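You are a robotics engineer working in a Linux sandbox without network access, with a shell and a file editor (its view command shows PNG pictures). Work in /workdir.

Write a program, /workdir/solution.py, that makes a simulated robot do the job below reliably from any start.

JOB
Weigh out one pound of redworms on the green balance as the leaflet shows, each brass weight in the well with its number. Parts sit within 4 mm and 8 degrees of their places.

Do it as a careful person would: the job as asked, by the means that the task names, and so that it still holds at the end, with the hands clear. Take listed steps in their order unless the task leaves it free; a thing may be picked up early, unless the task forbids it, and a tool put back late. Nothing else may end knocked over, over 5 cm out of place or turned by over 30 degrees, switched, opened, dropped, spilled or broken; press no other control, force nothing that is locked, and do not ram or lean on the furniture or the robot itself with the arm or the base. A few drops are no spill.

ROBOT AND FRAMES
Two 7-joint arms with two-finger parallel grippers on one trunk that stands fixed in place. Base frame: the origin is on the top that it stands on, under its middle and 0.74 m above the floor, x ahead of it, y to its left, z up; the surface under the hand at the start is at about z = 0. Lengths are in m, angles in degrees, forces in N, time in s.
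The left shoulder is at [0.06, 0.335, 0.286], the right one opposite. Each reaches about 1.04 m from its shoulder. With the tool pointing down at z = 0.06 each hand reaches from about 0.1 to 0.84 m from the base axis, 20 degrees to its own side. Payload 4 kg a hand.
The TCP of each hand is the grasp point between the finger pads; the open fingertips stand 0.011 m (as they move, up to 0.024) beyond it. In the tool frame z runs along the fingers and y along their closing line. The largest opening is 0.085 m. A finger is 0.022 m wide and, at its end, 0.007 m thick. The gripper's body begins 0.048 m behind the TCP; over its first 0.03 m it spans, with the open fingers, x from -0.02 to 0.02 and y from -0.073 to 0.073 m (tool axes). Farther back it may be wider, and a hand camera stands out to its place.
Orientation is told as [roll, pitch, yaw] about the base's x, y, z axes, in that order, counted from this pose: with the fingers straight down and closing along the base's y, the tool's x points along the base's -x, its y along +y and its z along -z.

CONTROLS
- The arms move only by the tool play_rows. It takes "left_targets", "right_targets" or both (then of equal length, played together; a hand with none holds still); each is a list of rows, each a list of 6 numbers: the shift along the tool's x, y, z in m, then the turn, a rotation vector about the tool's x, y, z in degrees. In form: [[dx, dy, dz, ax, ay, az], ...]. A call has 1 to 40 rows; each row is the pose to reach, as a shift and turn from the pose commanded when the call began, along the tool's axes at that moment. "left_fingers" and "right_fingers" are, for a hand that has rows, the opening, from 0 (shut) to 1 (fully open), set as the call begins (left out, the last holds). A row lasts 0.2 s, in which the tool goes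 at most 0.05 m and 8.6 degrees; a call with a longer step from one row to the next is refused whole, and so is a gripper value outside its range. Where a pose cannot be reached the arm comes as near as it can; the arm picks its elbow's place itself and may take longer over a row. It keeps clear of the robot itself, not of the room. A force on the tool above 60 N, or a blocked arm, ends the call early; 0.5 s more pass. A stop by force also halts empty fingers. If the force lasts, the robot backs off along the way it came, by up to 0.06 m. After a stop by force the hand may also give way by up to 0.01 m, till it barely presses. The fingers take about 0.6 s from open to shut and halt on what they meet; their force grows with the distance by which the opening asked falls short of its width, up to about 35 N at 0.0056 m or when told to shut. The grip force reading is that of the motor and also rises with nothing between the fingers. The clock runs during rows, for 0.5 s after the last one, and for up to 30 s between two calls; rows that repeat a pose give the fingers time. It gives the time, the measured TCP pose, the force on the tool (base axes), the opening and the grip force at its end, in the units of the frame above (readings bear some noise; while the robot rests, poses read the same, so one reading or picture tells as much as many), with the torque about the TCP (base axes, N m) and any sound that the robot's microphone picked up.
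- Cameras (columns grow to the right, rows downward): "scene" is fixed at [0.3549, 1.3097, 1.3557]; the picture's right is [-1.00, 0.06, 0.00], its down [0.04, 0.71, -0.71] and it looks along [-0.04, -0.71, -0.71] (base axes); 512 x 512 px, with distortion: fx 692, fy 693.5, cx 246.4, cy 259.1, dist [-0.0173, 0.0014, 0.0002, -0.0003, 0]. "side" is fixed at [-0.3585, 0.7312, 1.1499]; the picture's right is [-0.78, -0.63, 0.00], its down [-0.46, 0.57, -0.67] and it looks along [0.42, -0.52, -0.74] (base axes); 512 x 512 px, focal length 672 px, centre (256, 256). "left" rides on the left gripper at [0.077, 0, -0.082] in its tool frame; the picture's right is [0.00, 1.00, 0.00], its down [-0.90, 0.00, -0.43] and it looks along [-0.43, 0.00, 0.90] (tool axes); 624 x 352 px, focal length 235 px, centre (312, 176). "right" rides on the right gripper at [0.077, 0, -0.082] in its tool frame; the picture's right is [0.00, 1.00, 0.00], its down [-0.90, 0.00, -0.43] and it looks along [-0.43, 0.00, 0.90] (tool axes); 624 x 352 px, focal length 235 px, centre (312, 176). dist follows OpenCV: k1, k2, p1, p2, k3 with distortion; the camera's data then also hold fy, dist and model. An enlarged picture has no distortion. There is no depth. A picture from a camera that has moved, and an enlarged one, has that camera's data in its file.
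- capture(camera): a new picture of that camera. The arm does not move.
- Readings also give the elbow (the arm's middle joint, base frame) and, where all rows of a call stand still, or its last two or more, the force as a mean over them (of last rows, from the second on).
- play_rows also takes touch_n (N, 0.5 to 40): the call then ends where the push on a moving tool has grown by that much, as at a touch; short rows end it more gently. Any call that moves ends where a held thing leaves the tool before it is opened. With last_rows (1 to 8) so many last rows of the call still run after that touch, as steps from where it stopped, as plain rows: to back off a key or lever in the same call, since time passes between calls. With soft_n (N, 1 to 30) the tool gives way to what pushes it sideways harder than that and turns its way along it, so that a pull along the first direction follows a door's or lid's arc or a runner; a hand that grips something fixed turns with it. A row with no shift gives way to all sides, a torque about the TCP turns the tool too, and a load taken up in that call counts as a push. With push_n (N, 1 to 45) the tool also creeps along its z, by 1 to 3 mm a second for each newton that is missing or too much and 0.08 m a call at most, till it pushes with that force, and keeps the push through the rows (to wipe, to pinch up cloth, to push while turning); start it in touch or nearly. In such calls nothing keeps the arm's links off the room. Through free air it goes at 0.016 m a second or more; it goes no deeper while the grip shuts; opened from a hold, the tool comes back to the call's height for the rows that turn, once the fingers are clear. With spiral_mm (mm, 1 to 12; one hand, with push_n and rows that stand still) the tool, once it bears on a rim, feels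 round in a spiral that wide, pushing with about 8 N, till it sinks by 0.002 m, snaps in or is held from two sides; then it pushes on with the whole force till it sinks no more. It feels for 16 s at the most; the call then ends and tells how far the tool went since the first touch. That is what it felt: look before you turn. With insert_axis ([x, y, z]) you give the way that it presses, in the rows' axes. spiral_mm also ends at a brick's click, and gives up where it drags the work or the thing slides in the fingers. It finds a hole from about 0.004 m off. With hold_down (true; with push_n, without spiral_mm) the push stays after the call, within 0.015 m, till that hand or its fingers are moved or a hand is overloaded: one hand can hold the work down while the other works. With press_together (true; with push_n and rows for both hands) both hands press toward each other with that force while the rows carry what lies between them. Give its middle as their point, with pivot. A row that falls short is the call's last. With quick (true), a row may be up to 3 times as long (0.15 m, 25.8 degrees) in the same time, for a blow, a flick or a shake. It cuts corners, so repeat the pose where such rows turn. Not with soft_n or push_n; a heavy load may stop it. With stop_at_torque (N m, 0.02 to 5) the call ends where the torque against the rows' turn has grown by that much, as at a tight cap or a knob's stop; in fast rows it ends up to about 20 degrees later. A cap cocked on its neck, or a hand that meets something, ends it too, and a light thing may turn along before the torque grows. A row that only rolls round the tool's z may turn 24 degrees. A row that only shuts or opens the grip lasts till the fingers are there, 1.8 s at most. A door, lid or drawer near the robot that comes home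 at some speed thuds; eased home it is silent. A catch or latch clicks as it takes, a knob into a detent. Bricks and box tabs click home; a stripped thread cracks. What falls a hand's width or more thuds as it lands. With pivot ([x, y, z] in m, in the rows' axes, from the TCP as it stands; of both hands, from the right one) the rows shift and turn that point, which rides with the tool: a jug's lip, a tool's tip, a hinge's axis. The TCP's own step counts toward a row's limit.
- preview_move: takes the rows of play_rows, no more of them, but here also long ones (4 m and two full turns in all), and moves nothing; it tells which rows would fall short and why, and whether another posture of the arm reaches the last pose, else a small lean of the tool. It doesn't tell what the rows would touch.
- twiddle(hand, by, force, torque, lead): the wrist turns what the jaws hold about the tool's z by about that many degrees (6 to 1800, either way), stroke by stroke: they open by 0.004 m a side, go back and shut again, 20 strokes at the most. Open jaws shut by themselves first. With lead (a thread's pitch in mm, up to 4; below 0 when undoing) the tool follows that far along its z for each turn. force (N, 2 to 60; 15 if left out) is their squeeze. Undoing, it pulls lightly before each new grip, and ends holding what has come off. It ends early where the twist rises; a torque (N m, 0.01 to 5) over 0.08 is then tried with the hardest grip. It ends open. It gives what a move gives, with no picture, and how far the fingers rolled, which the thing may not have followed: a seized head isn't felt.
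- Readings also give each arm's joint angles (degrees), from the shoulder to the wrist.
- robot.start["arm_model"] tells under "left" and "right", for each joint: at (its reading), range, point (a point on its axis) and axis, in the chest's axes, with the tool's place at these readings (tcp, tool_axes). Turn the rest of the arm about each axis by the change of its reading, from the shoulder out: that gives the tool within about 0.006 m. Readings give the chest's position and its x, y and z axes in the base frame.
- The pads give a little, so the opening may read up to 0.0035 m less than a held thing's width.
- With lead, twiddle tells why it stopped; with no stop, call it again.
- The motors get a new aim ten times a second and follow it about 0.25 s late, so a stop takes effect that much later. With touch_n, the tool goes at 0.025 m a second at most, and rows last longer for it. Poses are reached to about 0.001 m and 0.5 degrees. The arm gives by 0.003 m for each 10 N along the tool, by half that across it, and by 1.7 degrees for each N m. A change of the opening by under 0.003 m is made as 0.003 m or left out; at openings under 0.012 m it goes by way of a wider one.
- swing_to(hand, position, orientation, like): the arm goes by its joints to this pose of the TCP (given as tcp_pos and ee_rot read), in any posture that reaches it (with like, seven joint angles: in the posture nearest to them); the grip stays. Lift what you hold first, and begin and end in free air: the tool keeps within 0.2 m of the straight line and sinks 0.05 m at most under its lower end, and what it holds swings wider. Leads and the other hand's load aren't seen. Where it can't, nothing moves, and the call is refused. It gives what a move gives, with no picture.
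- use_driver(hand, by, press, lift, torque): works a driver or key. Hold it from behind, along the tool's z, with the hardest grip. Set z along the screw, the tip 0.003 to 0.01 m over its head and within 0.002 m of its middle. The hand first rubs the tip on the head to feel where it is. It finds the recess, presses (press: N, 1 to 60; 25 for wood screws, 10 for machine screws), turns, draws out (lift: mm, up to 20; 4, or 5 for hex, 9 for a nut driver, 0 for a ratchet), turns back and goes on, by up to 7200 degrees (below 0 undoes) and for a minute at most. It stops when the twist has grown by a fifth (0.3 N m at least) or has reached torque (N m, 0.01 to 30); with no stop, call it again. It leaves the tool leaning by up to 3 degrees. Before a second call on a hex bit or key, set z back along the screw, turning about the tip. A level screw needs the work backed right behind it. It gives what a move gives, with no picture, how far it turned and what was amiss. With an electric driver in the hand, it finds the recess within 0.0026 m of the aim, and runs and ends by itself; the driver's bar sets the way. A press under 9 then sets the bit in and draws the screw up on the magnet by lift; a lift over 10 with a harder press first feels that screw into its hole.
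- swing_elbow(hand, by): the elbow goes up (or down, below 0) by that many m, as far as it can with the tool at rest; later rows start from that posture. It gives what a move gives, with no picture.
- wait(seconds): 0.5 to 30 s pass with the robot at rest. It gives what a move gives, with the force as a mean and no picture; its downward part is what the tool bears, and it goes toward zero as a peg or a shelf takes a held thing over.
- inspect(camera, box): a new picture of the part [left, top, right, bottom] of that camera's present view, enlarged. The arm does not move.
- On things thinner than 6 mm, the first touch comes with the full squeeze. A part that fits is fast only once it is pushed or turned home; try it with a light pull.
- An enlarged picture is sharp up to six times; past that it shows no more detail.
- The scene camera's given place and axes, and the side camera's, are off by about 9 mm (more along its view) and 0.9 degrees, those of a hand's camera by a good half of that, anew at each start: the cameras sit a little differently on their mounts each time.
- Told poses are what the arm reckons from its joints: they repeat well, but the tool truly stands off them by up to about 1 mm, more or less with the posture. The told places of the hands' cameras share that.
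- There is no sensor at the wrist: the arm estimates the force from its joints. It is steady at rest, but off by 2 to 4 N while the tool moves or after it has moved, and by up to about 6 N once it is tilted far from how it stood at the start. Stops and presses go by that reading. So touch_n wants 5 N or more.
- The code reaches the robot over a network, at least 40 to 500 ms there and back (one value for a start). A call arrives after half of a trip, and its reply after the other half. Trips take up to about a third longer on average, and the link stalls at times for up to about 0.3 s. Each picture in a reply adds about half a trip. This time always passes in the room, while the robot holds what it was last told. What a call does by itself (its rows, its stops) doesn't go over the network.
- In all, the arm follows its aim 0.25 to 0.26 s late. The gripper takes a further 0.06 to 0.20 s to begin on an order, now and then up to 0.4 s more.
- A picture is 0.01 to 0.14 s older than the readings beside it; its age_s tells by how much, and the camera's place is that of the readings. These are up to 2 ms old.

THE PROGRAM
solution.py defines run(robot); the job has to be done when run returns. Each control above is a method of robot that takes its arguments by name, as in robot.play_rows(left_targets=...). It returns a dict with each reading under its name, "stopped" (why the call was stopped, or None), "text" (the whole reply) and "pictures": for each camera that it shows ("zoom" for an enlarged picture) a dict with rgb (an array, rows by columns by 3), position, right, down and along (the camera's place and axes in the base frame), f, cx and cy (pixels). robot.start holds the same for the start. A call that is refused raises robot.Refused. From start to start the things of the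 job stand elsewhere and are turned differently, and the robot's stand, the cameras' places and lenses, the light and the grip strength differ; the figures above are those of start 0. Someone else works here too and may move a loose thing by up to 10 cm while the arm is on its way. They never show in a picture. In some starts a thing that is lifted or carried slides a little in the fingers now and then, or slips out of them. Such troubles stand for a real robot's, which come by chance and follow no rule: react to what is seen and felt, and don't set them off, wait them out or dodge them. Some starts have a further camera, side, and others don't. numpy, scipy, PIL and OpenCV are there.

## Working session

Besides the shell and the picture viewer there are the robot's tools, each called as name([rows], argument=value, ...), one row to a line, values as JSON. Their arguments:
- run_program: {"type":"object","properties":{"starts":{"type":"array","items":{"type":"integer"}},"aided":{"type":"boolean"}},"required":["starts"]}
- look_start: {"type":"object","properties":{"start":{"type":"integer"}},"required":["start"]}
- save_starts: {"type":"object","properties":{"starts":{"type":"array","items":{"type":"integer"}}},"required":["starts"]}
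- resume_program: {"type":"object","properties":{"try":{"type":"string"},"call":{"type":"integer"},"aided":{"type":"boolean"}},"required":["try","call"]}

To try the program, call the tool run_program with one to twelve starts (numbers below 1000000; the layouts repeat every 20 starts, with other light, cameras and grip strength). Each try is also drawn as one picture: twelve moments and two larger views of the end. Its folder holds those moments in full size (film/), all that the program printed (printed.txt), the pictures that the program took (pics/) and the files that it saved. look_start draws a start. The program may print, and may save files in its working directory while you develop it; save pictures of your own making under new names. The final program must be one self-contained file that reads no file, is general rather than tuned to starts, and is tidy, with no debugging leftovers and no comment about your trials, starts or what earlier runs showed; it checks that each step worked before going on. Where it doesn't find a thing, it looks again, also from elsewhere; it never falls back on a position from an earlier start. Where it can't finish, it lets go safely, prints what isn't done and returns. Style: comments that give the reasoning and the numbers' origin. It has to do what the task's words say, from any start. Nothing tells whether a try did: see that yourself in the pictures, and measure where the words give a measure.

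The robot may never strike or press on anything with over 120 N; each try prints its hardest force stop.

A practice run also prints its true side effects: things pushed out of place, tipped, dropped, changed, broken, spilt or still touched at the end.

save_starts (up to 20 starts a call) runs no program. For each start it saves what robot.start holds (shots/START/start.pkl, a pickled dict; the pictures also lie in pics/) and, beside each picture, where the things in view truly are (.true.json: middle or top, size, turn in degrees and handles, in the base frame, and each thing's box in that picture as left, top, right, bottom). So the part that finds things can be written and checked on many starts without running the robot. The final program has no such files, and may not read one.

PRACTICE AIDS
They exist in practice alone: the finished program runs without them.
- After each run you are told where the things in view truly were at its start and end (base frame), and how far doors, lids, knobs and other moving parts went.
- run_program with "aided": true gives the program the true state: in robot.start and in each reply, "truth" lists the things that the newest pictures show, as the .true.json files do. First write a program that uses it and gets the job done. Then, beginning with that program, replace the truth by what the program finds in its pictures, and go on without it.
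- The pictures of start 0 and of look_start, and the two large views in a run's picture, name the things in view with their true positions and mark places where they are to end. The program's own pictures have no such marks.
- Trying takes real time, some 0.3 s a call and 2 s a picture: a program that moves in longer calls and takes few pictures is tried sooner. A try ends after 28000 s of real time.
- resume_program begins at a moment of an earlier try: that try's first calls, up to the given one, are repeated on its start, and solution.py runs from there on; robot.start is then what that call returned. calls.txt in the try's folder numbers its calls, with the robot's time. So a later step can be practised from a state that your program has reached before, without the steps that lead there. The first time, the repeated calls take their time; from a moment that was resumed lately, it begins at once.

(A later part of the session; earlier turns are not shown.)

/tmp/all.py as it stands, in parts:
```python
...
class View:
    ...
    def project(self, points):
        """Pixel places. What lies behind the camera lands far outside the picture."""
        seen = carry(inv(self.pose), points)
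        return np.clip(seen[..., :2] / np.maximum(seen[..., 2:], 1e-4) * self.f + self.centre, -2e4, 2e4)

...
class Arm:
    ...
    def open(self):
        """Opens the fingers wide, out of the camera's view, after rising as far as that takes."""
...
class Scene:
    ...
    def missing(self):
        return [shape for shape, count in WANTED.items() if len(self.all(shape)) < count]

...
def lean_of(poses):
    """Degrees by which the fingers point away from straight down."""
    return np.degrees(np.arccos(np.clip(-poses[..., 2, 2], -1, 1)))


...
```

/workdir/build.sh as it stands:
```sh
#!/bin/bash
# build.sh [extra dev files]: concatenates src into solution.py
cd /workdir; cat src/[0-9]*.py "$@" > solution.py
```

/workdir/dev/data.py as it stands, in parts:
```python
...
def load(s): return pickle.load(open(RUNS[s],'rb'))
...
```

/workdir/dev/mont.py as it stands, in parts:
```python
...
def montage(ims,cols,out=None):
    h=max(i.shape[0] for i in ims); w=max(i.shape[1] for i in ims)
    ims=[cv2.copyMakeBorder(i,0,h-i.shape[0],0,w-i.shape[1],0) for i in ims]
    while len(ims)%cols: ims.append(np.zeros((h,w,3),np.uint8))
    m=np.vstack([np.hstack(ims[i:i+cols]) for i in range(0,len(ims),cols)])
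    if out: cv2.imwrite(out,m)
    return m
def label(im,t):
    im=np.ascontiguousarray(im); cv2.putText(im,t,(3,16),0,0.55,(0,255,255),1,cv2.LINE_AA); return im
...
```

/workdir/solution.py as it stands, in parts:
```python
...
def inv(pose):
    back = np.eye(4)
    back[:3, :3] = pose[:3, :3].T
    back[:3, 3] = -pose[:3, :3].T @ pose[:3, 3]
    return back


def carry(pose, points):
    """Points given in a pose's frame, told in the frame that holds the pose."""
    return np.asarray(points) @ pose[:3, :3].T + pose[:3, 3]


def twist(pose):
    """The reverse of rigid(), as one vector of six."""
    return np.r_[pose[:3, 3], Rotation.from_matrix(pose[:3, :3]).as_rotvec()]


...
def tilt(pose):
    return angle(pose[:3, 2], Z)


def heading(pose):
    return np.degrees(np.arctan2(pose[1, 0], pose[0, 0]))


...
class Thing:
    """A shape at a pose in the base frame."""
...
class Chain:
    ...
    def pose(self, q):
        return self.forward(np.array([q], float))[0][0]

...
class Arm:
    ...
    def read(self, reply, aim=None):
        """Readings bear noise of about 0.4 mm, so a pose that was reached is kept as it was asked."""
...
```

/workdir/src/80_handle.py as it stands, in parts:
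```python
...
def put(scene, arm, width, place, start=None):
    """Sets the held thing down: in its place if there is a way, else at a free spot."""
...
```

```bash
cd /workdir; cat src/80_handle.py src/90_job.py; cat dev/data.py dev/vis.py dev/mont.py; ls runs; ls runs/* | head -60
```

```text
# ----------------------------------------------------------------------------
# Taking and setting down
# ----------------------------------------------------------------------------
TOUCH = 7  # newtons; the estimate is off by up to 4 while the tool moves


def gauge(scene, arm):
    """Measures how the held thing sits in the fingers, which may have pushed it or let it slide."""
    thing = arm.held
    view = arm.look(thing, 0.012)
    thing.pose = view.tool @ arm.grip
    if not scene.refit(thing, [view], doubt(0.002, 0.003, 4, 3)):
        # It can only have slid in the pads' plane or swivelled about the closing line.
        view = arm.look(thing, 0.03)
        guesses = [Thing(thing.shape, view.tool @ rigid((x, 0, z)) @ spin(Y, turn) @ arm.grip)
                   for x, z, turn in product((-0.005, 0, 0.005), (0, 0.005, 0.01), (-30, -15, 0, 15, 30))]
        thing.pose = best_fit(guesses, [view], doubt(0.004, 0.004, 10, 8), 0.003, [])[1].pose
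        if not scene.refit(thing, [view], doubt(0.002, 0.003, 4, 3)):
            thing.pose = arm.pose @ arm.grip
            raise Setback(f"the {thing.shape.name} is not as expected in the fingers", thing)
    arm.grip = inv(view.tool) @ thing.pose


def take(scene, plan):
    arm, thing, hold = plan.arm, plan.thing, plan.hold
    name = thing.shape.name
    arm.go(plan.q, shifted(thing.pose @ hold.pose, BACK))
    # A last look: the thing may have been moved, and each posture has its own small error.
    before = thing.middle
    if not scene.refit(thing, [arm.look(thing, 0.015)], doubt(0.003, 0.002, 1.5, 2)):
        raise Setback(f"the {name} is no longer where it was", thing)
    if np.linalg.norm(thing.middle - before) > 0.004:
        raise Setback(f"the {name} has shifted")
    grasp = thing.pose @ hold.pose @ arm.lag
    arm.set_fingers(plan.opening)
    if not arm.move([shifted(grasp, BACK - 0.01), grasp], touch_n=TOUCH):
        raise Setback(f"the hand was stopped short of the {name}", thing)
    arm.set_fingers(0)
    if not -0.007 < arm.width - hold.width < 0.003:  # the pads give by up to 3.5 mm
        arm.set_fingers(plan.opening)
        raise Setback(f"the fingers did not close on the {name} as they should", thing)
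    arm.held, arm.grip = thing, inv(hold.pose)
    if not arm.move([shifted(grasp, 0, RISE), shifted(grasp, BACK, RISE)], step=0.008):
        raise Setback(f"the {name} could not be lifted", thing)


def lower(scene, arm, place, goal):
    """Brings the held thing down into its place. The play is 1.5 mm, so it is measured on the way."""
    thing, carrier = arm.held, scene.all(place.carrier)[0]
    turn = spin(Z, heading(inv(scene.seat(place)) @ goal))

    def aim(height, aside=(0, 0)):
        return rigid((*aside, height)) @ scene.seat(place) @ turn @ inv(arm.grip) @ arm.lag

    # The rim stands 8 mm above the seat. After a miss, the next tries feel round about.
    for aside in 0.0015 * np.array([(0, 0), (0, 0), (1, 0), (-0.5, 0.87), (-0.5, -0.87)]):
        if not arm.move([aim(0.014)], touch_n=TOUCH):
            raise Setback(f"something is in the way of the {thing.shape.name}", carrier)
        gauge(scene, arm)
        if thing.shape.round:
            scene.refit(carrier, [arm.look(carrier, 0.005)], doubt(0.0007, 0.001, 0.2, 0.4))
        # It goes 1.5 mm past the seat, since the pan gives way.
        arm.move([aim(0.012, aside), aim(-0.0015, aside)], step=0.003, touch_n=TOUCH)
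        gauge(scene, arm)
        off = inv(scene.seat(place)) @ thing.pose
        if off[2, 3] < 0.001 and tilt(off) < (4 if thing.shape.round else 2):
            return
        arm.move([shifted(arm.pose, 0, 0.012)], step=0.004)
    raise Setback(f"the {thing.shape.name} would not go into its place", carrier)


def release(arm, width):
    arm.held = None
    arm.set_fingers(max(width, arm.width) + SPARE[1])
    arm.move([shifted(arm.pose, BACK)], step=0.008)


def put(scene, arm, width, place, start=None):
    """Sets the held thing down: in its place if there is a way, else at a free spot."""
    thing = arm.held
    for _ in range(3):
        grip = arm.grip
        stow = best_stow(arm, thing, Hold(0, inv(grip), width), destinations(scene, arm, thing, place))
        if not stow:
            raise Setback(f"there is nowhere to set the {thing.shape.name} down", thing)
        arm.go(stow.q, shifted(stow.goal @ inv(grip), 0, HOVER))
        gauge(scene, arm)
        slid = twist(inv(grip) @ arm.grip)
        if np.linalg.norm(slid[:3]) < 0.003 and np.linalg.norm(slid[3:]) < np.radians(6):
            break
    if stow.final:
        lower(scene, arm, place, stow.goal)
    else:
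        down = stow.goal @ inv(arm.grip) @ arm.lag
        arm.move([shifted(down, 0, HOVER - 0.01), shifted(down, 0, -0.002)], touch_n=TOUCH)
    release(arm, width)
    return stow.final


def carry_out(scene, plan):
    arm, thing, place = plan.arm, plan.thing, plan.place
    arm.other.park()
    carrier = scene.all(place.carrier)[0]
    if plan.stow.final:
        # The place is hidden once the thing is over it. So it is measured first, from the same posture.
        arm.go(plan.stow.q)
        doubts = doubt(0.002, 0.001, 0, 1) if place.carrier is BALANCE else doubt(0.002, 0.004, 0.3, 1.5)
        if not scene.refit(carrier, [arm.look(carrier, 0.01)], doubts):
            raise Setback(f"the {carrier.shape.name} is no longer where it was", carrier)
    take(scene, plan)
    gauge(scene, arm)
    final = put(scene, arm, plan.hold.width, place)
    arm.open()
    # The pan may have moved when the fingers let go.
    if final and place.carrier is not BALANCE:
        before = carrier.pose
        scene.refit(carrier, [arm.look(carrier, 0.01)], doubt(0.001, 0.004, 0.3, 1))
    if not scene.refit(thing, [arm.look(thing, 0.015)], doubt(0.002, 0.004, 4, 2)):
        raise Setback(f"the {thing.shape.name} is not where it was set down", thing)
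    if final and not scene.sits(thing, place):
        raise Setback(f"the {thing.shape.name} does not sit right")
    if not final:
        scene.settle(thing)


def let_go(scene, arm):
    """After a setback: sets down whatever is held, by feel, and takes the hand up into free air."""
    thing = arm.held
    if thing:
        arm.move([shifted(arm.pose, 0, max(0, HOVER + 0.02 - thing.shell[:, 2].min()) + 0.01)], step=0.008)
        stow = best_stow(arm, thing, Hold(0, inv(arm.grip), arm.width), destinations(scene, arm, thing, None))
        if stow:
            arm.go(stow.q, shifted(stow.goal @ inv(arm.grip), 0, HOVER))
        arm.move([shifted(arm.pose, 0, -thing.shell[:, 2].min() - 0.01)], touch_n=TOUCH)
        release(arm, arm.width)
    elif arm.gap(arm.q[None])[0] < Arm.TRANSIT:
        arm.move([shifted(arm.pose, BACK)], step=0.008)
    arm.open()
    return [thing] if thing else []


# ----------------------------------------------------------------------------
# The job
# ----------------------------------------------------------------------------
def recover(scene, setback):
    """Frees the hands, drops what is in doubt from the record, and finds it again."""
    print(f"Setback: {setback}.")
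    doubted = list(setback.doubted)
    for arm in scene.arms:
        try:
            doubted += let_go(scene, arm)
        except Setback as another:
            doubted += another.doubted
            if not arm.held:
                arm.open()
    for thing in doubted:
        scene.forget(thing)
    return list(dict.fromkeys(doubted))


def check(scene):
    """Looks at each tray from two sides and measures all that should sit on it."""
    for shape in (PLATE, HOLDER):
        tray = scene.all(shape)[0]
        riders, views = scene.riders(tray), scene.close_views(tray, (30, 30), 0.04)
        for thing in [tray] + riders if views else []:
            if not scene.refit(thing, views, doubt(0.002, 0.004 if thing is tray else 0.002, 2, 2)):
                raise Setback(f"the {thing.shape.name} is not where it was set down", thing)


def work(scene):
    """Fills the places step by step. Returns when all are filled and have been checked."""
    last_seen, searched = [], False
    for _ in range(30):  # ten parts, and twice as many moves for stops on the way and setbacks
        try:
            if scene.missing() and not searched:
                scene.search(last_seen)
                searched = True
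            steps = [[place for place in step if not scene.filled(place)] for step in STEPS]
            places = next(filter(None, steps), None)
            if not places:
                check(scene)
                if all(map(scene.filled, PLACES)):
                    return
                continue
            plan = choose(scene, places) if scene.all(BALANCE) else None
            if not plan:
                return
            carry_out(scene, plan)
        except Setback as setback:
            last_seen, searched = recover(scene, setback), False


def run(robot):
    scene = Scene(robot)
    try:
        scene.first_look()
        work(scene)
    except Setback as setback:
        recover(scene, setback)
    for arm in scene.arms:
        try:
            arm.park()
        except Setback as setback:
            print(f"Setback: {setback}.")
    undone = [place.shape.name for place in PLACES if not scene.filled(place)]
    print("Not in place: " + ", ".join(undone) + "." if undone else "One pound of redworms is weighed out.")
import pickle,glob,re,sys,numpy as np,cv2
sys.path.insert(0,'/workdir/dev')
from mont import *
RUNS={int(re.search(r'start(\d+)',p).group(1)):p for p in sorted(glob.glob('/workdir/runs/00[56]_start*/log.pkl'))}
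def load(s): return pickle.load(open(RUNS[s],'rb'))
def source():
    ns={}
    exec(compile(''.join(open(f).read() for f in sorted(glob.glob('/workdir/src/[0-9]*.py'))),'/tmp/all.py','exec'),ns)
    open('/tmp/all.py','w').write(''.join(open(f).read() for f in sorted(glob.glob('/workdir/src/[0-9]*.py'))))
    return ns
def true_things(ns,T):
    o=[]
    for t in T:
        n=t['name']; sh={'eight':ns['EIGHT'],'four ':ns['FOUR'],'two o':ns['TWO'],'redwo':ns['CUP'],'black':ns['PLATE'],'white':ns['HOLDER'],'green':ns['Balance'](),'leafl':ns['LEAFLET'],'weigh':ns['BOARD'],'porti':ns['BOARD']}.get(n[:5])
        if sh is None: continue
        c=np.array(t['centre']); yaw=t['yaw']+(90 if sh in(ns['LEAFLET'],ns['BOARD']) else 0)
        th=ns['Thing'](sh,ns['rigid'](c-[0,0,t['size'][2]/2])@ns['spin'](ns['Z'],yaw)); th.truth=t
        o.append(th)
    return o
import sys,time; sys.path.insert(0,'/workdir/dev')
from data import *
ns=source(); globals().update({k:v for k,v in ns.items() if not k.startswith('__')})
np.set_printoptions(precision=2,suppress=True,linewidth=200)
def session(s):
    D=load(s); st=pickle.load(open(f'/workdir/shots/{s%20}/start.pkl','rb'))
    cams={h:Camera(st,h) for h in HANDS}
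    V=[]
    for e in D['log']:
        v=View(cams[e['hand']],e['pic'],e['width']); v.name=e['name']; v.hand=e['hand']; v.t=e['t']; v.T=e['T']; V.append(v)
    for h in HANDS: cams[h].balance_white([v for v in V if v.hand==h and v.name.startswith('survey')])
    return st,cams,V,true_things(ns,D['known'])
def draw(view,things,zoom=1,text='',col=(0,255,0)):
    im=cv2.resize(view.rgb[:,:,::-1].astype(np.uint8),None,fx=zoom,fy=zoom,interpolation=cv2.INTER_CUBIC)
    for t in things:
        e=visible_edges(t,view,[])
        for u in view.project(carry(t.pose,e[:,:3])): cv2.circle(im,tuple((((u+.5)*zoom-.5)*16).round().astype(int)),12,col,-1,cv2.LINE_AA,4)
    return label(im,text)
def calibrated(s):
    st,cams,V,T=session(s); c=pickle.load(open('/workdir/dev/cal.pkl','rb'))[s]
    for h in HANDS: cams[h].error=c['err'][h]
    for v,e in zip(V,c['views']): v.error=e
    for t in T: t.pose=c['poses'].get(tuple(t.truth['centre']),t.pose)
    return st,cams,V,T
def slope(v):
    g=cv2.GaussianBlur(v.rgb,(0,0),.6); l=g.mean(2)+25
    return np.dstack([cv2.Sobel(g,-1,1,0,ksize=1),cv2.Sobel(g,-1,0,1,ksize=1)])/l[...,None]
def response(v,G,pts,along):
    uv=v.project(pts); a=unit(v.project(pts+1e-4*along)-uv); ok=v.inside(uv,2)
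    gx,gy=sample(np.ascontiguousarray(G[...,:3]),uv),sample(np.ascontiguousarray(G[...,3:]),uv)
    c=np.linalg.norm(gx*a[...,1:]-gy*a[...,:1],axis=-1)
    return c/(c+.25)*ok,ok
def show(acc,a,z,name,marks=()):
    im=acc/np.percentile(acc,99.9); im=cv2.applyColorMap((np.clip((im-im.min())/(1-im.min()),0,1)**2*255).astype(np.uint8)[::-1],cv2.COLORMAP_INFERNO)
    k=int(min(370/len(a),420/len(z))) or 1; im=cv2.resize(im,None,fx=k,fy=k,interpolation=cv2.INTER_CUBIC)
    pk=(acc==cv2.dilate(acc,np.ones((7,7))))&(acc>np.percentile(acc,90)); pk[[0,-1]]=0; pk[:,[0,-1]]=0
    o=sorted([(acc[i,j],a[j],z[i]) for i,j in zip(*np.nonzero(pk))])[::-1][:7]
    print(name,' '.join(f'({x*1e3:.1f},{y*1e3:.1f}|{w:.2f})' for w,x,y in o))
    for x,y in marks: cv2.circle(im,(int(((x-a[0])/(a[1]-a[0])+.5)*k),int(((z[-1]-y)/(z[1]-z[0])+.5)*k)),3,(255,255,0),1)
    return label(im,name)
import sys,pickle,cv2,numpy as np
def montage(ims,cols,out=None):
    h=max(i.shape[0] for i in ims); w=max(i.shape[1] for i in ims)
    ims=[cv2.copyMakeBorder(i,0,h-i.shape[0],0,w-i.shape[1],0) for i in ims]
    while len(ims)%cols: ims.append(np.zeros((h,w,3),np.uint8))
    m=np.vstack([np.hstack(ims[i:i+cols]) for i in range(0,len(ims),cols)])
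    if out: cv2.imwrite(out,m)
    return m
def label(im,t):
    im=np.ascontiguousarray(im); cv2.putText(im,t,(3,16),0,0.55,(0,255,255),1,cv2.LINE_AA); return im
if __name__=='__main__':
    L=pickle.load(open(sys.argv[1],'rb')); pre=sys.argv[2].split(',')
    montage([label(e['pic']['rgb'][:,:,::-1].copy(),e['name']) for e in L if any(e['name'].startswith(p) for p in pre)],int(sys.argv[3]),'v/m.png')
002_start8
003_start13
004_start7
005_start0
005_start14
006_start10
006_start11
006_start12
006_start16
006_start17
006_start18
006_start3
006_start4
006_start6
006_start9
runs/002_start8:
a.png
all.png
b.png
bal.png
c.png
calls.txt
d.png
film
film.png
holder.png
pics
plate.png
printed.txt
solution.py

runs/003_start13:
calls.txt
film
film.png
log.pkl
pics
printed.txt
solution.py

runs/004_start7:
calls.txt
film
film.png
log.pkl
pics
printed.txt
solution.py

runs/005_start0:
calls.txt
film
film.png
log.pkl
pics
printed.txt
solution.py

runs/005_start14:
calls.txt
film
film.png
log.pkl
pics
printed.txt
solution.py

runs/006_start10:
calls.txt
film
film.png
log.pkl
pics
printed.txt
solution.py
```

```bash
cd /workdir; ls runs/006_start10/pics | head -12; ls runs/006_start10/pics | wc -l; head -12 runs/006_start10/calls.txt | cut -c1-200; du -sh runs/006_start10; cat runs/006_start10/printed.txt | head; cat dev/collect.py | head -60; cat dev/fake.py
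```

```text
000_left.json
000_left.png
000_right.json
000_right.png
000_scene.json
000_scene.png
000_side.json
000_side.png
011_left.json
011_left.png
017_left.json
017_left.png
82
1 2.4 s swing_to
2 8.3 s swing_to
3 9.9 s swing_to
4 11.5 s swing_to
5 18.4 s swing_to
6 24.9 s swing_to
7 29.9 s swing_to
8 30.1 s capture
9 35.2 s swing_to
10 43.1 s swing_to
11 43.4 s capture
12 46.6 s swing_to
40M	runs/006_start10
import pickle, time
def survey_poses(s):
    T=lambda p,yaw,pitch=0: rigid(p)@spin(Z,yaw)@spin(Y,pitch)@FINGERS_DOWN
    return [T((0.37,0.30*s,0.31),-15*s), T((0.35,0.0,0.32),90*s,10), T((0.36,0.12*s,0.32),140*s), T((0.33,0.35*s,0.32),180*s)]+([T((0.33,0.55,0.32),150,10)] if s>0 else [])
def truth_things(tr):
    o=[]
    for t in tr:
        n=t['name']; sh={'eight':EIGHT,'four ':FOUR,'two o':TWO,'redwo':CUP,'black':PLATE,'white':HOLDER,'green':Balance(),'leafl':LEAFLET,'weigh':BOARD,'porti':BOARD}.get(n[:5])
        if sh is None: continue
        c=np.array(t['centre']); yaw=t['yaw']+(90 if sh in(LEAFLET,BOARD) else 0)
        o.append((n,Thing(sh,rigid(c-[0,0,t['size'][2]/2])@spin(Z,yaw)),t))
    return o
def run(robot):
    chains={h:Chain(robot.start,h) for h in HANDS}; room=Room([c.shoulder for c in chains.values()])
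    A={h:Arm(robot,h,chains[h],room) for h in HANDS}; A['left'].other=A['right']; A['right'].other=A['left']
    log=[]; known={}
    def note(r):
        for n,th,t in truth_things(r.get('truth') or []):
            known[(n,round(t['centre'][0],2),round(t['centre'][1],2))]=(th,t)
    note(robot.start)
    def shot(a,name,thing=None,t=None):
        if thing is None: r=robot.capture(camera=a.name); p=r['pictures'][a.name]
        else:
            c=carry(inv(a.pose@MOUNT),thing.shell); uv=c[:,:2]/c[:,2:]*235+[312,176]; m=0.014*235/c[:,2].mean()
            b=np.clip(np.r_[uv.min(0)-m,uv.max(0)+m],0,[624,352,624,352]).astype(int).tolist()
            r=robot.inspect(camera=a.name,box=b); p=r['pictures']['zoom']
        note(r); log.append(dict(name=name,hand=a.name,pic=p,T=a.pose,width=a.width,q=a.q,t=t,truth=r.get('truth')))
    def goto(a,T):
        q,_=a.chain.solve(T[None]); g=a.gap(q); q=q[g>0.01] if len(q) else q
        if not len(q): print('cannot',a.name,T[:3,3],g); return False
        a.go(q[a.effort(q).argmin()],T); return True
    rest={'left':rigid((0.27,0.53,0.33))@spin(Z,150)@FINGERS_DOWN,'right':rigid((0.34,-0.34,0.33))@spin(Z,-170)@FINGERS_DOWN}
    try:
        goto(A['right'],rest['right'])
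        for h,s in(('left',1),('right',-1)):
            for i,T in enumerate(survey_poses(s)):
                if goto(A[h],T): shot(A[h],f'survey{i}')
            goto(A[h],rest[h])
        room.things=[v[0] for v in known.values()]
        room.set_bounds([t for t in room.things if t.shape is LEAFLET][0])
        for h in HANDS:
            a=A[h]
            for k,(th,t) in list(known.items()):
                sh=th.shape
                if sh in(LEAFLET,BOARD): continue
                if not isinstance(sh,Balance) and (h=='left')!=(sh in WEIGHTS or sh is PLATE): continue
                cams=[]
                for i,sl in enumerate((35,35) if sh.round else (35,35,15) ):
                    t0=time.time()
                    V=viewpoints(a,th,(0.2,0.25,0.3) if sh.round else (0.34,0.38) if isinstance(sh,Balance) else (0.27,0.32),sl,cams,((0,-0.1),) if sh.round else ((0,-0.2),))
                    t1=time.time()
                    if not V: print('no view',k); continue
                    try: a.go(V[0])
                    except Setback as e: print('setback',k,e); continue
                    cams.append(a.pose@MOUNT); shot(a,k[0],th,t)
            goto(a,rest[h])
    finally:
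        pickle.dump(dict(log=log,known=[v[1] for v in known.values()]),open('log.pkl','wb'))
# offline stand-in for the robot (kinematics only), to time the planners
import sys,pickle,json,glob,time,numpy as np
ns={}; exec(open('solution.py').read(),ns); globals().update(ns)
def truth(s):
    seen={}
    for f in glob.glob(f'shots/{s}/pics/*.true.json'):
        for t in json.load(open(f))['things']: seen[(t['name'],tuple(t['centre']))]=t
    T=list(seen.values())
    if not any(t['name']=='leaflet' for t in T):
        T.append(dict(name='leaflet',centre=[{4:.63,5:.68,6:.68}[s],{4:.17,5:.22,6:.02}[s],.133],size=[.42,.193,.265],yaw=-90,tilt=0))
    return T
class Fake:
    class Refused(Exception): pass
    def __init__(s,n):
        s.start=pickle.load(open(f'shots/{n}/start.pkl','rb')); s.start['truth']=truth(n); s.r=dict(s.start); s.n=0
    def swing_to(s,hand,position,orientation,like):
        s.n+=1; s.r=dict(s.r); s.r[hand+'_tcp_pos']=position; s.r[hand+'_ee_rot']=orientation; s.r[hand+'_joint angles']=like; return s.r
    def capture(s,camera): return dict(pictures={camera:None})
    def inspect(s,camera,box): return dict(pictures={'zoom':None})
if __name__=='__main__':
    import os
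    for n in map(int,sys.argv[1:]):
        f=Fake(n); t=time.time(); os.chdir('/tmp')
        try: run(f)
        except Setback as e: print('SETBACK',e)
        os.chdir('/workdir'); print('start',n,'swings',f.n,'time',round(time.time()-t,1))
```

```bash
cd /workdir; cat > dev/wrap.py <<'EOF'


# ---- dev wrapper (not part of the final program) ----
import pickle, time, traceback
_S = dict(n=0, t=0.0, truth=[], out=None, views=[])
def _say(*a):
    print(f"[{_S['n']:3d} {_S['t']:6.1f}s]", *a, file=_S['out'], flush=True)
def _mm(v): return '(' + ','.join(f'{1e3*x:.1f}' for x in v) + ')'
_KEY = {'8 oz ': 'eight', '4 oz ': 'four ', '2 oz ': 'two o', 'cup o': 'redwo', 'black': 'black', 'white': 'white', 'green': 'green'}
def _true(thing):
    k = _KEY.get(thing.shape.name[:5])
    c = [t for t in _S['truth'] if k and t['name'].startswith(k)]
    if not c: return ''
    t = min(c, key=lambda t: np.linalg.norm(np.array(t['centre']) - thing.middle))
    return f" | err{_mm(thing.middle - t['centre'])} true tilt {t.get('tilt')} yaw {t.get('yaw')}"
def _desc(t): return f"{t.shape.name[:9]} at{_mm(t.middle)} tilt {tilt(t.pose):.1f} yaw {heading(t.pose):.1f}"
class _Rec:
    def __init__(s, robot, save=True):
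        s._r, s.start, s.Refused = robot, robot.start, robot.Refused
        s.f = open('rec.pkl', 'wb') if save else None
        s.dump(dict(robot.start))
    def dump(s, x):
        if s.f: pickle.dump(x, s.f); s.f.flush()
    def __getattr__(s, name):
        def call(**kw):
            _S['n'] += 1
            try: r = getattr(s._r, name)(**kw)
            except s._r.Refused as e:
                s.dump((name, kw, str(e))); _say('REFUSED', name, str(e)[:200]); raise
            s.dump((name, kw, dict(r)))
            _S['t'] = r.get('time', _S['t'])
            if r.get('truth') and r.get('pictures'): _S['truth'] = r['truth']
            if r.get('stopped'): _say('STOPPED', name, r['stopped'])
            if name == 'play_rows':
                h = 'left' if 'left_targets' in kw else 'right'
                _say('   rows', h, len(kw[h + '_targets']), {k: (round(v, 3) if isinstance(v, float) else v) for k, v in kw.items() if 'targets' not in k}, 'tcp', _mm(r[h + '_tcp_pos']), 'F', r[h + '_contact_force'], 'w', r[h + '_width'], 'g', r[h + '_grasp_force'])
            return r
        return call
def _wrap(owner, name, after=None, before=None):
    g = globals(); f = g[name] if owner is None else getattr(owner, name)
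    def w(*a, **k):
        pre = before(*a, **k) if before else None
        t0 = time.process_time(); r = f(*a, **k); _S['cpu'] = time.process_time() - t0
        if after: after(r, pre, *a, **k)
        return r
    if owner is None: g[name] = w
    else: setattr(owner, name, w)
def _a(r, pre, *a, **k): _S['share'] = r[0]; _S['best'] = r[1]
_wrap(None, 'polished', _a)
def _a(r, pre, scene, thing, views, doubts):
    d = twist(inv(pre) @ _S['best'].pose)
    _say(f"refit {'ok ' if r else 'BAD'} {_S['share']:.2f} {_desc(thing)} moved{_mm(_S['best'].middle - carry(pre, thing.shape.middle))} {np.degrees(np.linalg.norm(d[3:])):.1f}deg views {[v.n for v in views]}" + _true(thing))
    _S['views'].append((_S['n'], views, Thing(_S['best'].shape, _S['best'].pose), Thing(thing.shape, pre)))
_wrap(Scene, 'refit', _a, lambda scene, thing, *a: thing.pose)
def _a(r, pre, *a, **k): r.n = _S['n']
_wrap(Arm, 'look', _a)
def _a(r, pre, shapes, views, *a, **k):
    _say(f"identify {r[0]:.2f} {_desc(r[1])} views {[v.n for v in views]}" + _true(r[1])); _S['views'].append((_S['n'], views, Thing(r[1].shape, r[1].pose), None))
_wrap(None, 'identify_round', _a); _wrap(None, 'identify_flat', _a)
def _plan(p): return p and f"{p.arm.name} {_desc(p.thing)} cost {p.cost:.2f} hold lean {lean_of(p.hold.pose):.0f} z {p.hold.pose[2,3]*1e3:.0f} w {p.hold.width*1e3:.0f} open {p.opening*1e3:.0f} final {p.stow.final} goal{_mm(p.stow.goal[:3,3])}"
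_wrap(None, 'choose', lambda r, pre, *a: _say(f"PLAN ({_S['cpu']:.0f}s)", _plan(r)))
_wrap(None, 'recover', None, lambda scene, s: _say('SETBACK', s, [t.shape.name for t in s.doubted], '@', [f.name for f in traceback.extract_tb(s.__traceback__) if f.name != 'w'][1:]))
_wrap(Scene, 'first_look', lambda r, pre, s: _say('FIRST LOOK missing', [m.name for m in s.missing()], 'cal', [_mm(a.camera.error[:3, 3]) for a in s.arms]), lambda s: _S.update(scene=s))
_wrap(None, 'gauge', lambda r, pre, scene, arm: _say('gauge slid', _mm(carry(arm.grip, arm.held.shape.middle) - carry(pre, arm.held.shape.middle)), np.degrees(twist(arm.grip @ inv(pre))[3:]).round(1), 'lag', _mm(arm.lag[:3, 3])), lambda scene, arm: arm.grip)
_run = run
def run(robot, save=True, out='diag.txt'):
    _S['out'] = open(out, 'w'); t0 = time.process_time()
    try: _run(_Rec(robot, save))
    except Exception:
        _say(traceback.format_exc()); print(traceback.format_exc()[-400:])
        if not save: raise
    print(f"calls {_S['n']} time {_S['t']:.0f} cpu {time.process_time()-t0:.0f}")
EOF
cat > dev/replay.py <<'EOF'
# replay.py RUNDIR [upto]: runs that try's own solution.py (or src with SRC=1) on its recorded replies
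import sys,os,pickle,glob,numpy as np,cv2
sys.path.insert(0,'/workdir/dev')
from mont import *
np.set_printoptions(precision=3,suppress=True,linewidth=200)
class End(BaseException): pass
def records(d):
    f=open(d+'/rec.pkl','rb'); o=[]
    while True:
        try: o.append(pickle.load(f))
        except (EOFError,pickle.UnpicklingError): return o
class Player:
    class Refused(Exception): pass
    def __init__(s,d,upto=10**9): s.L=records(d); s.start=s.L[0]; s.i=0; s.upto=upto
    def __getattr__(s,name):
        def call(**kw):
            s.i+=1
            if s.i>=len(s.L) or s.i>s.upto: raise End
            n,k,r=s.L[s.i]
            if n!=name: print('DIVERGED at',s.i,n,name); raise End
            if isinstance(r,str): raise s.Refused(r)
            return r
        return call
def rundir(d): return d if os.path.isdir(d) else sorted(glob.glob(f'/workdir/runs/{d}*'))[0]
def program(d=None):
    code=open(d+'/solution.py').read() if d else ''.join(open(f).read() for f in sorted(glob.glob('/workdir/src/[0-9]*.py'))+['/workdir/dev/wrap.py'])
    fn=f'/tmp/prog{os.getpid()}.py'; open(fn,'w').write(code); ns={}; exec(compile(code,fn,'exec'),ns); return ns
def replay(d,upto=10**9,src=False):
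    d=rundir(d); ns=program(None if src else d)
    try: ns['run'](Player(d,upto),False,f'/tmp/diag{os.getpid()}.txt')
    except End: pass
    return ns
def draw(ns,view,things,text='',zoom=1,cols=((0,255,0),(255,0,255),(255,255,0))):
    im=cv2.resize(view.rgb[:,:,::-1].astype(np.uint8),None,fx=zoom,fy=zoom,interpolation=cv2.INTER_CUBIC)
    for t,col in zip(things,cols):
        if t is None: continue
        e=ns['visible_edges'](t,view,[])
        for u in view.project(ns['carry'](t.pose,e[:,:3])): cv2.circle(im,tuple((((u+.5)*zoom-.5)*16).round().astype(int)),12,col,-1,cv2.LINE_AA,4)
    return label(im,text)
EOF
cat > dev/pics.py <<'EOF'
# pics.py RUN cols n1 n2 ...: montage of the pictures of those calls
import sys; sys.path.insert(0,'/workdir/dev')
from replay import *
L=records(rundir(sys.argv[1])); ims=[]
for n in map(int,sys.argv[3:]):
    p=list(L[n][2]['pictures'].values())[0]; ims.append(label(p['rgb'][:,:,::-1].copy(),str(n)))
montage(ims,int(sys.argv[2]),'/workdir/v/m.png')
EOF
python - <<'EOF'
import re
p='/workdir/src/80_handle.py'; s=open(p).read()
s=s.replace("def put(scene, arm, width, place, start=None):","def put(scene, arm, width, place):").replace("        before = carrier.pose\n","")
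open(p,'w').write(s)
EOF
./build.sh dev/wrap.py; python -c "
import ast;ast.parse(open('/workdir/solution.py').read())"; python -m pyflakes solution.py 2>&1 | head
```

```text
python3.13: No module named pyflakes
```

run_program(starts=[7,13,15], aided=true)

```text
start 7: the program ran to its end; ended at 1858 s after 759 calls; force stops 0; side effects: none; picture: runs/007_start7/film.png
truly, at the start (base frame, m): green counter balance middle [0.422, 0.018, 0.069], turned -55.0 degrees; black weight plate middle [0.491, 0.424, 0.04], turned -166.0 degrees; white cup holder middle [0.498, -0.326, 0.04], turned -34.0 degrees; eight ounce weight middle [0.311, 0.239, 0.031], turned 115.0 degrees; four ounce weight middle [0.235, 0.458, 0.027], turned 86.0 degrees; two ounce weight middle [0.215, 0.328, 0.024], turned 30.0 degrees; two ounce weight middle [0.349, 0.418, 0.024], turned -93.0 degrees; redworm portion middle [0.505, -0.188, 0.041], turned -110.0 degrees; redworm portion middle [0.254, -0.299, 0.041], turned 4.0 degrees; redworm portion middle [0.181, -0.188, 0.032], turned -149.0 degrees; redworm portion middle [0.281, -0.428, 0.041], turned -156.0 degrees; portions board middle [0.39, -0.295, 0.012], turned -90.0 degrees; right pan carrier middle [0.471, -0.052, 0.072], turned to 0.0 degrees (shut -5.0, open 5.0); left pan carrier middle [0.373, 0.087, 0.072], turned to 0.0 degrees (shut -5.0, open 5.0); balance beam middle [0.422, 0.018, 0.046], turned to -0.0 degrees (shut -2.0, open 2.0); leaflet middle [0.68, 0.02, 0.133], turned -90.0 degrees
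truly, at the end (base frame, m): green counter balance middle [0.422, 0.018, 0.069], turned -55.0 degrees; black weight plate middle [0.373, 0.088, 0.107], turned -55.0 degrees; white cup holder middle [0.471, -0.051, 0.107], turned 35.0 degrees; eight ounce weight middle [0.382, 0.133, 0.114], turned 109.0 degrees; four ounce weight middle [0.418, 0.081, 0.11], turned -21.0 degrees; two ounce weight middle [0.329, 0.097, 0.107], turned 22.0 degrees; two ounce weight middle [0.367, 0.044, 0.107], turned -153.0 degrees; redworm portion middle [0.479, -0.006, 0.124], turned -83.0 degrees; redworm portion middle [0.516, -0.058, 0.124], turned 0.0 degrees; redworm portion middle [0.463, -0.096, 0.124], turned 153.0 degrees; redworm portion middle [0.427, -0.042, 0.124], turned -115.0 degrees; weights board middle [0.376, 0.378, 0.012], turned -84.0 degrees; portions board middle [0.39, -0.295, 0.012], turned -90.0 degrees
truly, parts that move: right pan carrier turns from -5 (shut) to 5 (open) degrees: 0 at the start, -1.7 to 2.2 on the way, -0.3 at the end; left pan carrier turns from -5 (shut) to 5 (open) degrees: 0 at the start, -1.7 to 2.2 on the way, -0.3 at the end; balance beam turns from -2 (shut) to 2 (open) degrees: -0 at the start, -2.2 to 1.7 on the way, 0.3 at the end
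Setback: the 4 oz weight would not go into its place.
Setback: the cup of redworms does not sit right.
Setback: the cup of redworms does not sit right.
Setback: the cup of redworms does not sit right.
Setback: the cup of redworms does not sit right.
Setback: the cup of redworms does not sit right.
One pound of redworms is weighed out.
calls 759 time 1857 cpu 502

start 13: the program ran to its end; ended at 1052 s after 397 calls; force stops 0; side effects: none; picture: runs/007_start13/film.png
truly, at the start (base frame, m): green counter balance middle [0.342, 0.023, 0.069], turned -179.0 degrees; black weight plate middle [0.398, 0.342, 0.04], turned -79.0 degrees; white cup holder middle [0.448, -0.311, 0.04], turned -109.0 degrees; eight ounce weight middle [0.217, 0.486, 0.031], turned 5.0 degrees; four ounce weight middle [0.211, 0.299, 0.027], turned 37.0 degrees; two ounce weight middle [0.276, 0.44, 0.024], turned -67.0 degrees; two ounce weight middle [0.342, 0.466, 0.024], turned -87.0 degrees; redworm portion middle [0.377, -0.128, 0.041], turned 91.0 degrees; redworm portion middle [0.259, -0.102, 0.041], turned 100.0 degrees; redworm portion middle [0.248, -0.228, 0.041], turned -116.0 degrees; redworm portion middle [0.238, -0.352, 0.041], turned -57.0 degrees; portions board middle [0.387, -0.247, 0.012], turned -95.0 degrees; left pan carrier middle [0.427, 0.025, 0.072], turned to 0.0 degrees (shut -5.0, open 5.0); balance beam middle [0.342, 0.023, 0.046], turned to -0.0 degrees (shut -2.0, open 2.0); right pan carrier middle [0.257, 0.021, 0.072], turned to 0.0 degrees (shut -5.0, open 5.0); leaflet middle [0.68, 0.07, 0.133], turned -90.0 degrees
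truly, at the end (base frame, m): green counter balance middle [0.342, 0.023, 0.069], turned -179.0 degrees; black weight plate middle [0.428, 0.024, 0.107], turned -179.0 degrees; white cup holder middle [0.257, 0.021, 0.107], turned -88.0 degrees; eight ounce weight middle [0.461, -0.007, 0.113], turned 20.0 degrees; four ounce weight middle [0.397, -0.008, 0.11], turned 110.0 degrees; two ounce weight middle [0.459, 0.056, 0.107], turned -20.0 degrees; two ounce weight middle [0.396, 0.055, 0.107], turned -155.0 degrees; redworm portion middle [0.291, -0.009, 0.124], turned -179.0 degrees; redworm portion middle [0.288, 0.054, 0.124], turned 71.0 degrees; redworm portion middle [0.225, -0.012, 0.124], turned -147.0 degrees; redworm portion middle [0.224, 0.052, 0.124], turned -100.0 degrees; weights board middle [0.369, 0.402, 0.012], turned -84.0 degrees; portions board middle [0.387, -0.247, 0.012], turned -95.0 degrees
truly, parts that move: left pan carrier turns from -5 (shut) to 5 (open) degrees: 0 at the start, -0.1 to 2.2 on the way, 0.2 at the end; balance beam turns from -2 (shut) to 2 (open) degrees: -0 at the start, -2.2 to 0.1 on the way, -0.2 at the end; right pan carrier turns from -5 (shut) to 5 (open) degrees: 0 at the start, -0.1 to 2.2 on the way, 0.2 at the end
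One pound of redworms is weighed out.
calls 397 time 1052 cpu 252

start 15: the program ran to its end; ended at 18 s after 8 calls; force stops 1, the hardest at 60 N; side effects: none; picture: runs/007_start15/film.png
truly, at the start (base frame, m): green counter balance middle [0.31, 0.02, 0.069], turned -90.0 degrees; black weight plate middle [0.364, 0.403, 0.04], turned -133.0 degrees; white cup holder middle [0.474, -0.318, 0.04], turned 116.0 degrees; eight ounce weight middle [0.279, 0.249, 0.031], turned -112.0 degrees; four ounce weight middle [0.117, 0.26, 0.018], turned 164.0 degrees; two ounce weight middle [0.241, 0.383, 0.024], turned 23.0 degrees; two ounce weight middle [0.502, 0.265, 0.024], turned 62.0 degrees; redworm portion middle [0.456, -0.001, 0.032], turned 10.0 degrees; redworm portion middle [0.252, -0.17, 0.041], turned -4.0 degrees; redworm portion middle [0.105, -0.155, 0.032], turned 137.0 degrees; redworm portion middle [0.186, -0.368, 0.041], turned -13.0 degrees; left pan carrier middle [0.31, 0.105, 0.072], turned to 0.0 degrees (shut -5.0, open 5.0); leaflet middle [0.63, 0.02, 0.133], turned -90.0 degrees; balance beam middle [0.31, 0.02, 0.046], turned to -0.0 degrees (shut -2.0, open 2.0); right pan carrier middle [0.31, -0.065, 0.072], turned to 0.0 degrees (shut -5.0, open 5.0); portions board middle [0.34, -0.295, 0.012], turned -90.0 degrees
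truly, at the end (base frame, m): green counter balance middle [0.31, 0.02, 0.069], turned -90.0 degrees; black weight plate middle [0.364, 0.403, 0.04], turned -133.0 degrees; white cup holder middle [0.474, -0.318, 0.04], turned 116.0 degrees; eight ounce weight middle [0.279, 0.249, 0.031], turned -112.0 degrees; four ounce weight middle [0.117, 0.26, 0.018], turned 164.0 degrees; two ounce weight middle [0.241, 0.383, 0.024], turned 23.0 degrees; two ounce weight middle [0.502, 0.265, 0.024], turned 62.0 degrees; redworm portion middle [0.456, -0.001, 0.032], turned 10.0 degrees; redworm portion middle [0.252, -0.17, 0.041], turned -4.0 degrees; redworm portion middle [0.105, -0.155, 0.032], turned 137.0 degrees; redworm portion middle [0.186, -0.368, 0.041], turned -13.0 degrees; right pan carrier middle [0.31, -0.065, 0.072], turned to 0.0 degrees (shut -5.0, open 5.0); portions board middle [0.34, -0.295, 0.012], turned -90.0 degrees; weights board middle [0.341, 0.337, 0.012], turned -89.0 degrees; leaflet middle [0.63, 0.02, 0.133], turned -90.0 degrees; balance beam middle [0.31, 0.02, 0.046], turned to -0.0 degrees (shut -2.0, open 2.0)
truly, parts that move: left pan carrier turns from -5 (shut) to 5 (open) degrees: 0 at the start, 0 to 0 on the way, 0 at the end; balance beam turns from -2 (shut) to 2 (open) degrees: -0 at the start, -0 to -0 on the way, -0 at the end; right pan carrier turns from -5 (shut) to 5 (open) degrees: 0 at the start, 0 to 0 on the way, 0 at the end
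Setback: the right arm stopped on its way: stopped (right hand): the force on the tool passed its limit at 60 N (the readings are from after the stop); the commanded pose is now the measured one.
Setback: the right arm stopped on its way: stopped (right hand): the arm was blocked (forearm on something outside); the commanded pose is now the measured one.
Not in place: black weight plate, white cup holder, 8 oz weight, 4 oz weight, 2 oz weight, 2 oz weight, cup of redworms, cup of redworms, cup of redworms, cup of redworms.
calls 8 time 18 cpu 1
```

```bash
cd /workdir; cat runs/007_start15/diag.txt | cut -c1-250; cat runs/007_start15/calls.txt; python - <<'EOF'
import sys; sys.path.insert(0,'dev')
from replay import *
L=records('runs/007_start15')
s=L[0]; print({k:s[k] for k in s if k.startswith('right_')})
for n,k,r in L[1:]: print(n,{a:(np.round(b,2) if not isinstance(b,str) else b) for a,b in k.items()}); print('   ', r if isinstance(r,str) else (r['right_tcp_pos'],r['right_joint angles'],r['right_elbow'],r['right_contact_force']))
EOF
```

```text
[  1    1.6s] STOPPED swing_to stopped (right hand): the force on the tool passed its limit at 60 N (the readings are from after the stop); the commanded pose is now the measured one
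[  1    1.6s] SETBACK the right arm stopped on its way: stopped (right hand): the force on the tool passed its limit at 60 N (the readings are from after the stop); the commanded pose is now the measured one [] @ ['first_look', 'survey', 'park', 'vis
[  2    4.2s] STOPPED play_rows stopped in row 9 (left hand): the arm was blocked (forearm on something outside); the commanded pose is now the measured one
[  2    4.2s]    rows left 9 {} tcp (447.7,83.6,380.8) F [0.3, 1.0, -1.6] w 0.0851 g 0.1
[  3    5.5s] STOPPED play_rows stopped in row 3 (right hand): the arm was blocked (forearm on something outside); the commanded pose is now the measured one
[  3    5.5s]    rows right 9 {} tcp (472.2,-245.5,363.8) F [4.3, -0.6, 1.6] w 0.0851 g 0.0
[  8   17.8s] STOPPED swing_to stopped (right hand): the arm was blocked (forearm on something outside); the commanded pose is now the measured one
1 1.6 s swing_to
2 4.2 s play_rows
3 5.5 s play_rows
4 7.8 s swing_to
5 10.7 s swing_to
6 13.9 s swing_to
7 16.2 s swing_to
8 17.8 s swing_to
{'right_tcp_pos': [0.4783, -0.2579, 0.3403], 'right_ee_rot': [0.0, 0.0, 0.0], 'right_contact_force': [0.0, 0.0, 0.0], 'right_moment': [0.0, 0.0, 0.0], 'right_width': 0.0851, 'right_grasp_force': 0.0, 'right_joint angles': [-34.1, 33.9, -78.2, 80.5, 33.1, 91.4, 139.2], 'right_elbow': [0.244, -0.4669, 0.639]}
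swing_to {'hand': 'right', 'position': array([ 0.35, -0.08,  0.6 ]), 'orientation': array([  3.64, -33.87,  -4.51]), 'like': array([-16.04,   7.52, -94.14,  62.1 ,  41.78, 103.86, 114.84])}
    ([0.4769, -0.243, 0.3641], [-32.8, 31.5, -79.3, 78.9, 33.3, 92.4, 137.5], [0.2341, -0.4551, 0.6479], [2.9, -1.1, -0.4])
play_rows {'left_targets': array([[ 0.  ,  0.  , -0.01,  0.  ,  0.  ,  0.  ],
       [ 0.  ,  0.  , -0.02,  0.  ,  0.  ,  0.  ],
       [ 0.  ,  0.  , -0.02,  0.  ,  0.  ,  0.  ],
       [ 0.  ,  0.  , -0.03,  0.  ,  0.  ,  0.  ],
       [ 0.  ,  0.  , -0.04,  0.  ,  0.  ,  0.  ],
       [ 0.  ,  0.  , -0.05,  0.  ,  0.  ,  0.  ],
       [ 0.  ,  0.  , -0.05,  0.  ,  0.  ,  0.  ],
       [ 0.  ,  0.  , -0.06,  0.  ,  0.  ,  0.  ],
       [ 0.  ,  0.  , -0.07,  0.  ,  0.  ,  0.  ]])}
    ([0.4772, -0.2437, 0.3639], [-32.9, 31.5, -79.3, 78.9, 33.3, 92.3, 137.6], [0.2341, -0.4551, 0.6479], [2.7, -0.6, 0.1])
play_rows {'right_targets': array([[-0.  ,  0.  , -0.01,  0.  ,  0.  ,  0.  ],
       [ 0.  ,  0.  , -0.02,  0.  ,  0.  ,  0.  ],
       [ 0.  ,  0.  , -0.02,  0.  ,  0.  ,  0.  ],
       [ 0.  ,  0.  , -0.03,  0.  ,  0.  ,  0.  ],
       [ 0.  ,  0.  , -0.04,  0.  ,  0.  ,  0.  ],
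       [ 0.  ,  0.  , -0.05,  0.  ,  0.  ,  0.  ],
       [-0.  ,  0.  , -0.05,  0.  ,  0.  ,  0.  ],
       [ 0.  ,  0.  , -0.06,  0.  ,  0.  ,  0.  ],
       [ 0.  ,  0.  , -0.07,  0.  ,  0.  ,  0.  ]])}
    ([0.4722, -0.2455, 0.3638], [-32.8, 31.5, -79.3, 78.9, 33.0, 93.3, 138.0], [0.235, -0.4551, 0.6481], [4.3, -0.6, 1.6])
swing_to {'hand': 'left', 'position': array([ 0.35, -0.12,  0.42]), 'orientation': array([-27.11,   3.57,  -2.37]), 'like': array([ 27.97,  19.11, -24.89,  70.61, -12.84,  73.88, 132.75])}
    ([0.4719, -0.2449, 0.3635], [-32.7, 31.5, -79.2, 78.8, 32.9, 93.4, 137.9], [0.235, -0.4551, 0.6481], [4.1, -1.1, 2.3])
swing_to {'hand': 'left', 'position': array([0.37, 0.18, 0.19]), 'orientation': array([-2.03, 22.81, 45.48]), 'like': array([-15.7 ,  24.81, -33.42, 108.02,  -8.77,  60.39, 122.77])}
    ([0.4719, -0.245, 0.3634], [-32.7, 31.5, -79.2, 78.8, 32.9, 93.4, 137.9], [0.235, -0.4551, 0.6481], [4.3, -1.1, 2.1])
swing_to {'hand': 'left', 'position': array([0.2 , 0.49, 0.3 ]), 'orientation': array([ 17.62,  -9.8 , 135.84]), 'like': array([-25.81,   2.05,  12.76, 110.2 ,   6.62,  86.67,  79.79])}
    ([0.4719, -0.2449, 0.3635], [-32.7, 31.5, -79.2, 78.8, 32.9, 93.4, 137.9], [0.235, -0.4551, 0.6481], [4.3, -1.1, 2.2])
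swing_to {'hand': 'left', 'position': array([0.3 , 0.55, 0.34]), 'orientation': array([  0.,   0., 170.]), 'like': array([-42.64,   2.21,   0.12,  98.17,  -0.  ,  79.62,  52.75])}
    ([0.4719, -0.245, 0.3635], [-32.7, 31.5, -79.2, 78.8, 32.9, 93.4, 137.9], [0.235, -0.4551, 0.6481], [4.3, -1.3, 2.0])
swing_to {'hand': 'right', 'position': array([ 0.33, -0.07,  0.61]), 'orientation': array([  5.22, -34.97,  -4.83]), 'like': array([-15.2 ,   6.09, -95.22,  60.52,  41.69, 104.71, 113.9 ])}
    ([0.4696, -0.2465, 0.3635], [-32.6, 31.2, -78.7, 78.8, 32.5, 93.7, 137.1], [0.234, -0.4529, 0.649], [4.9, -0.3, -0.3])
```

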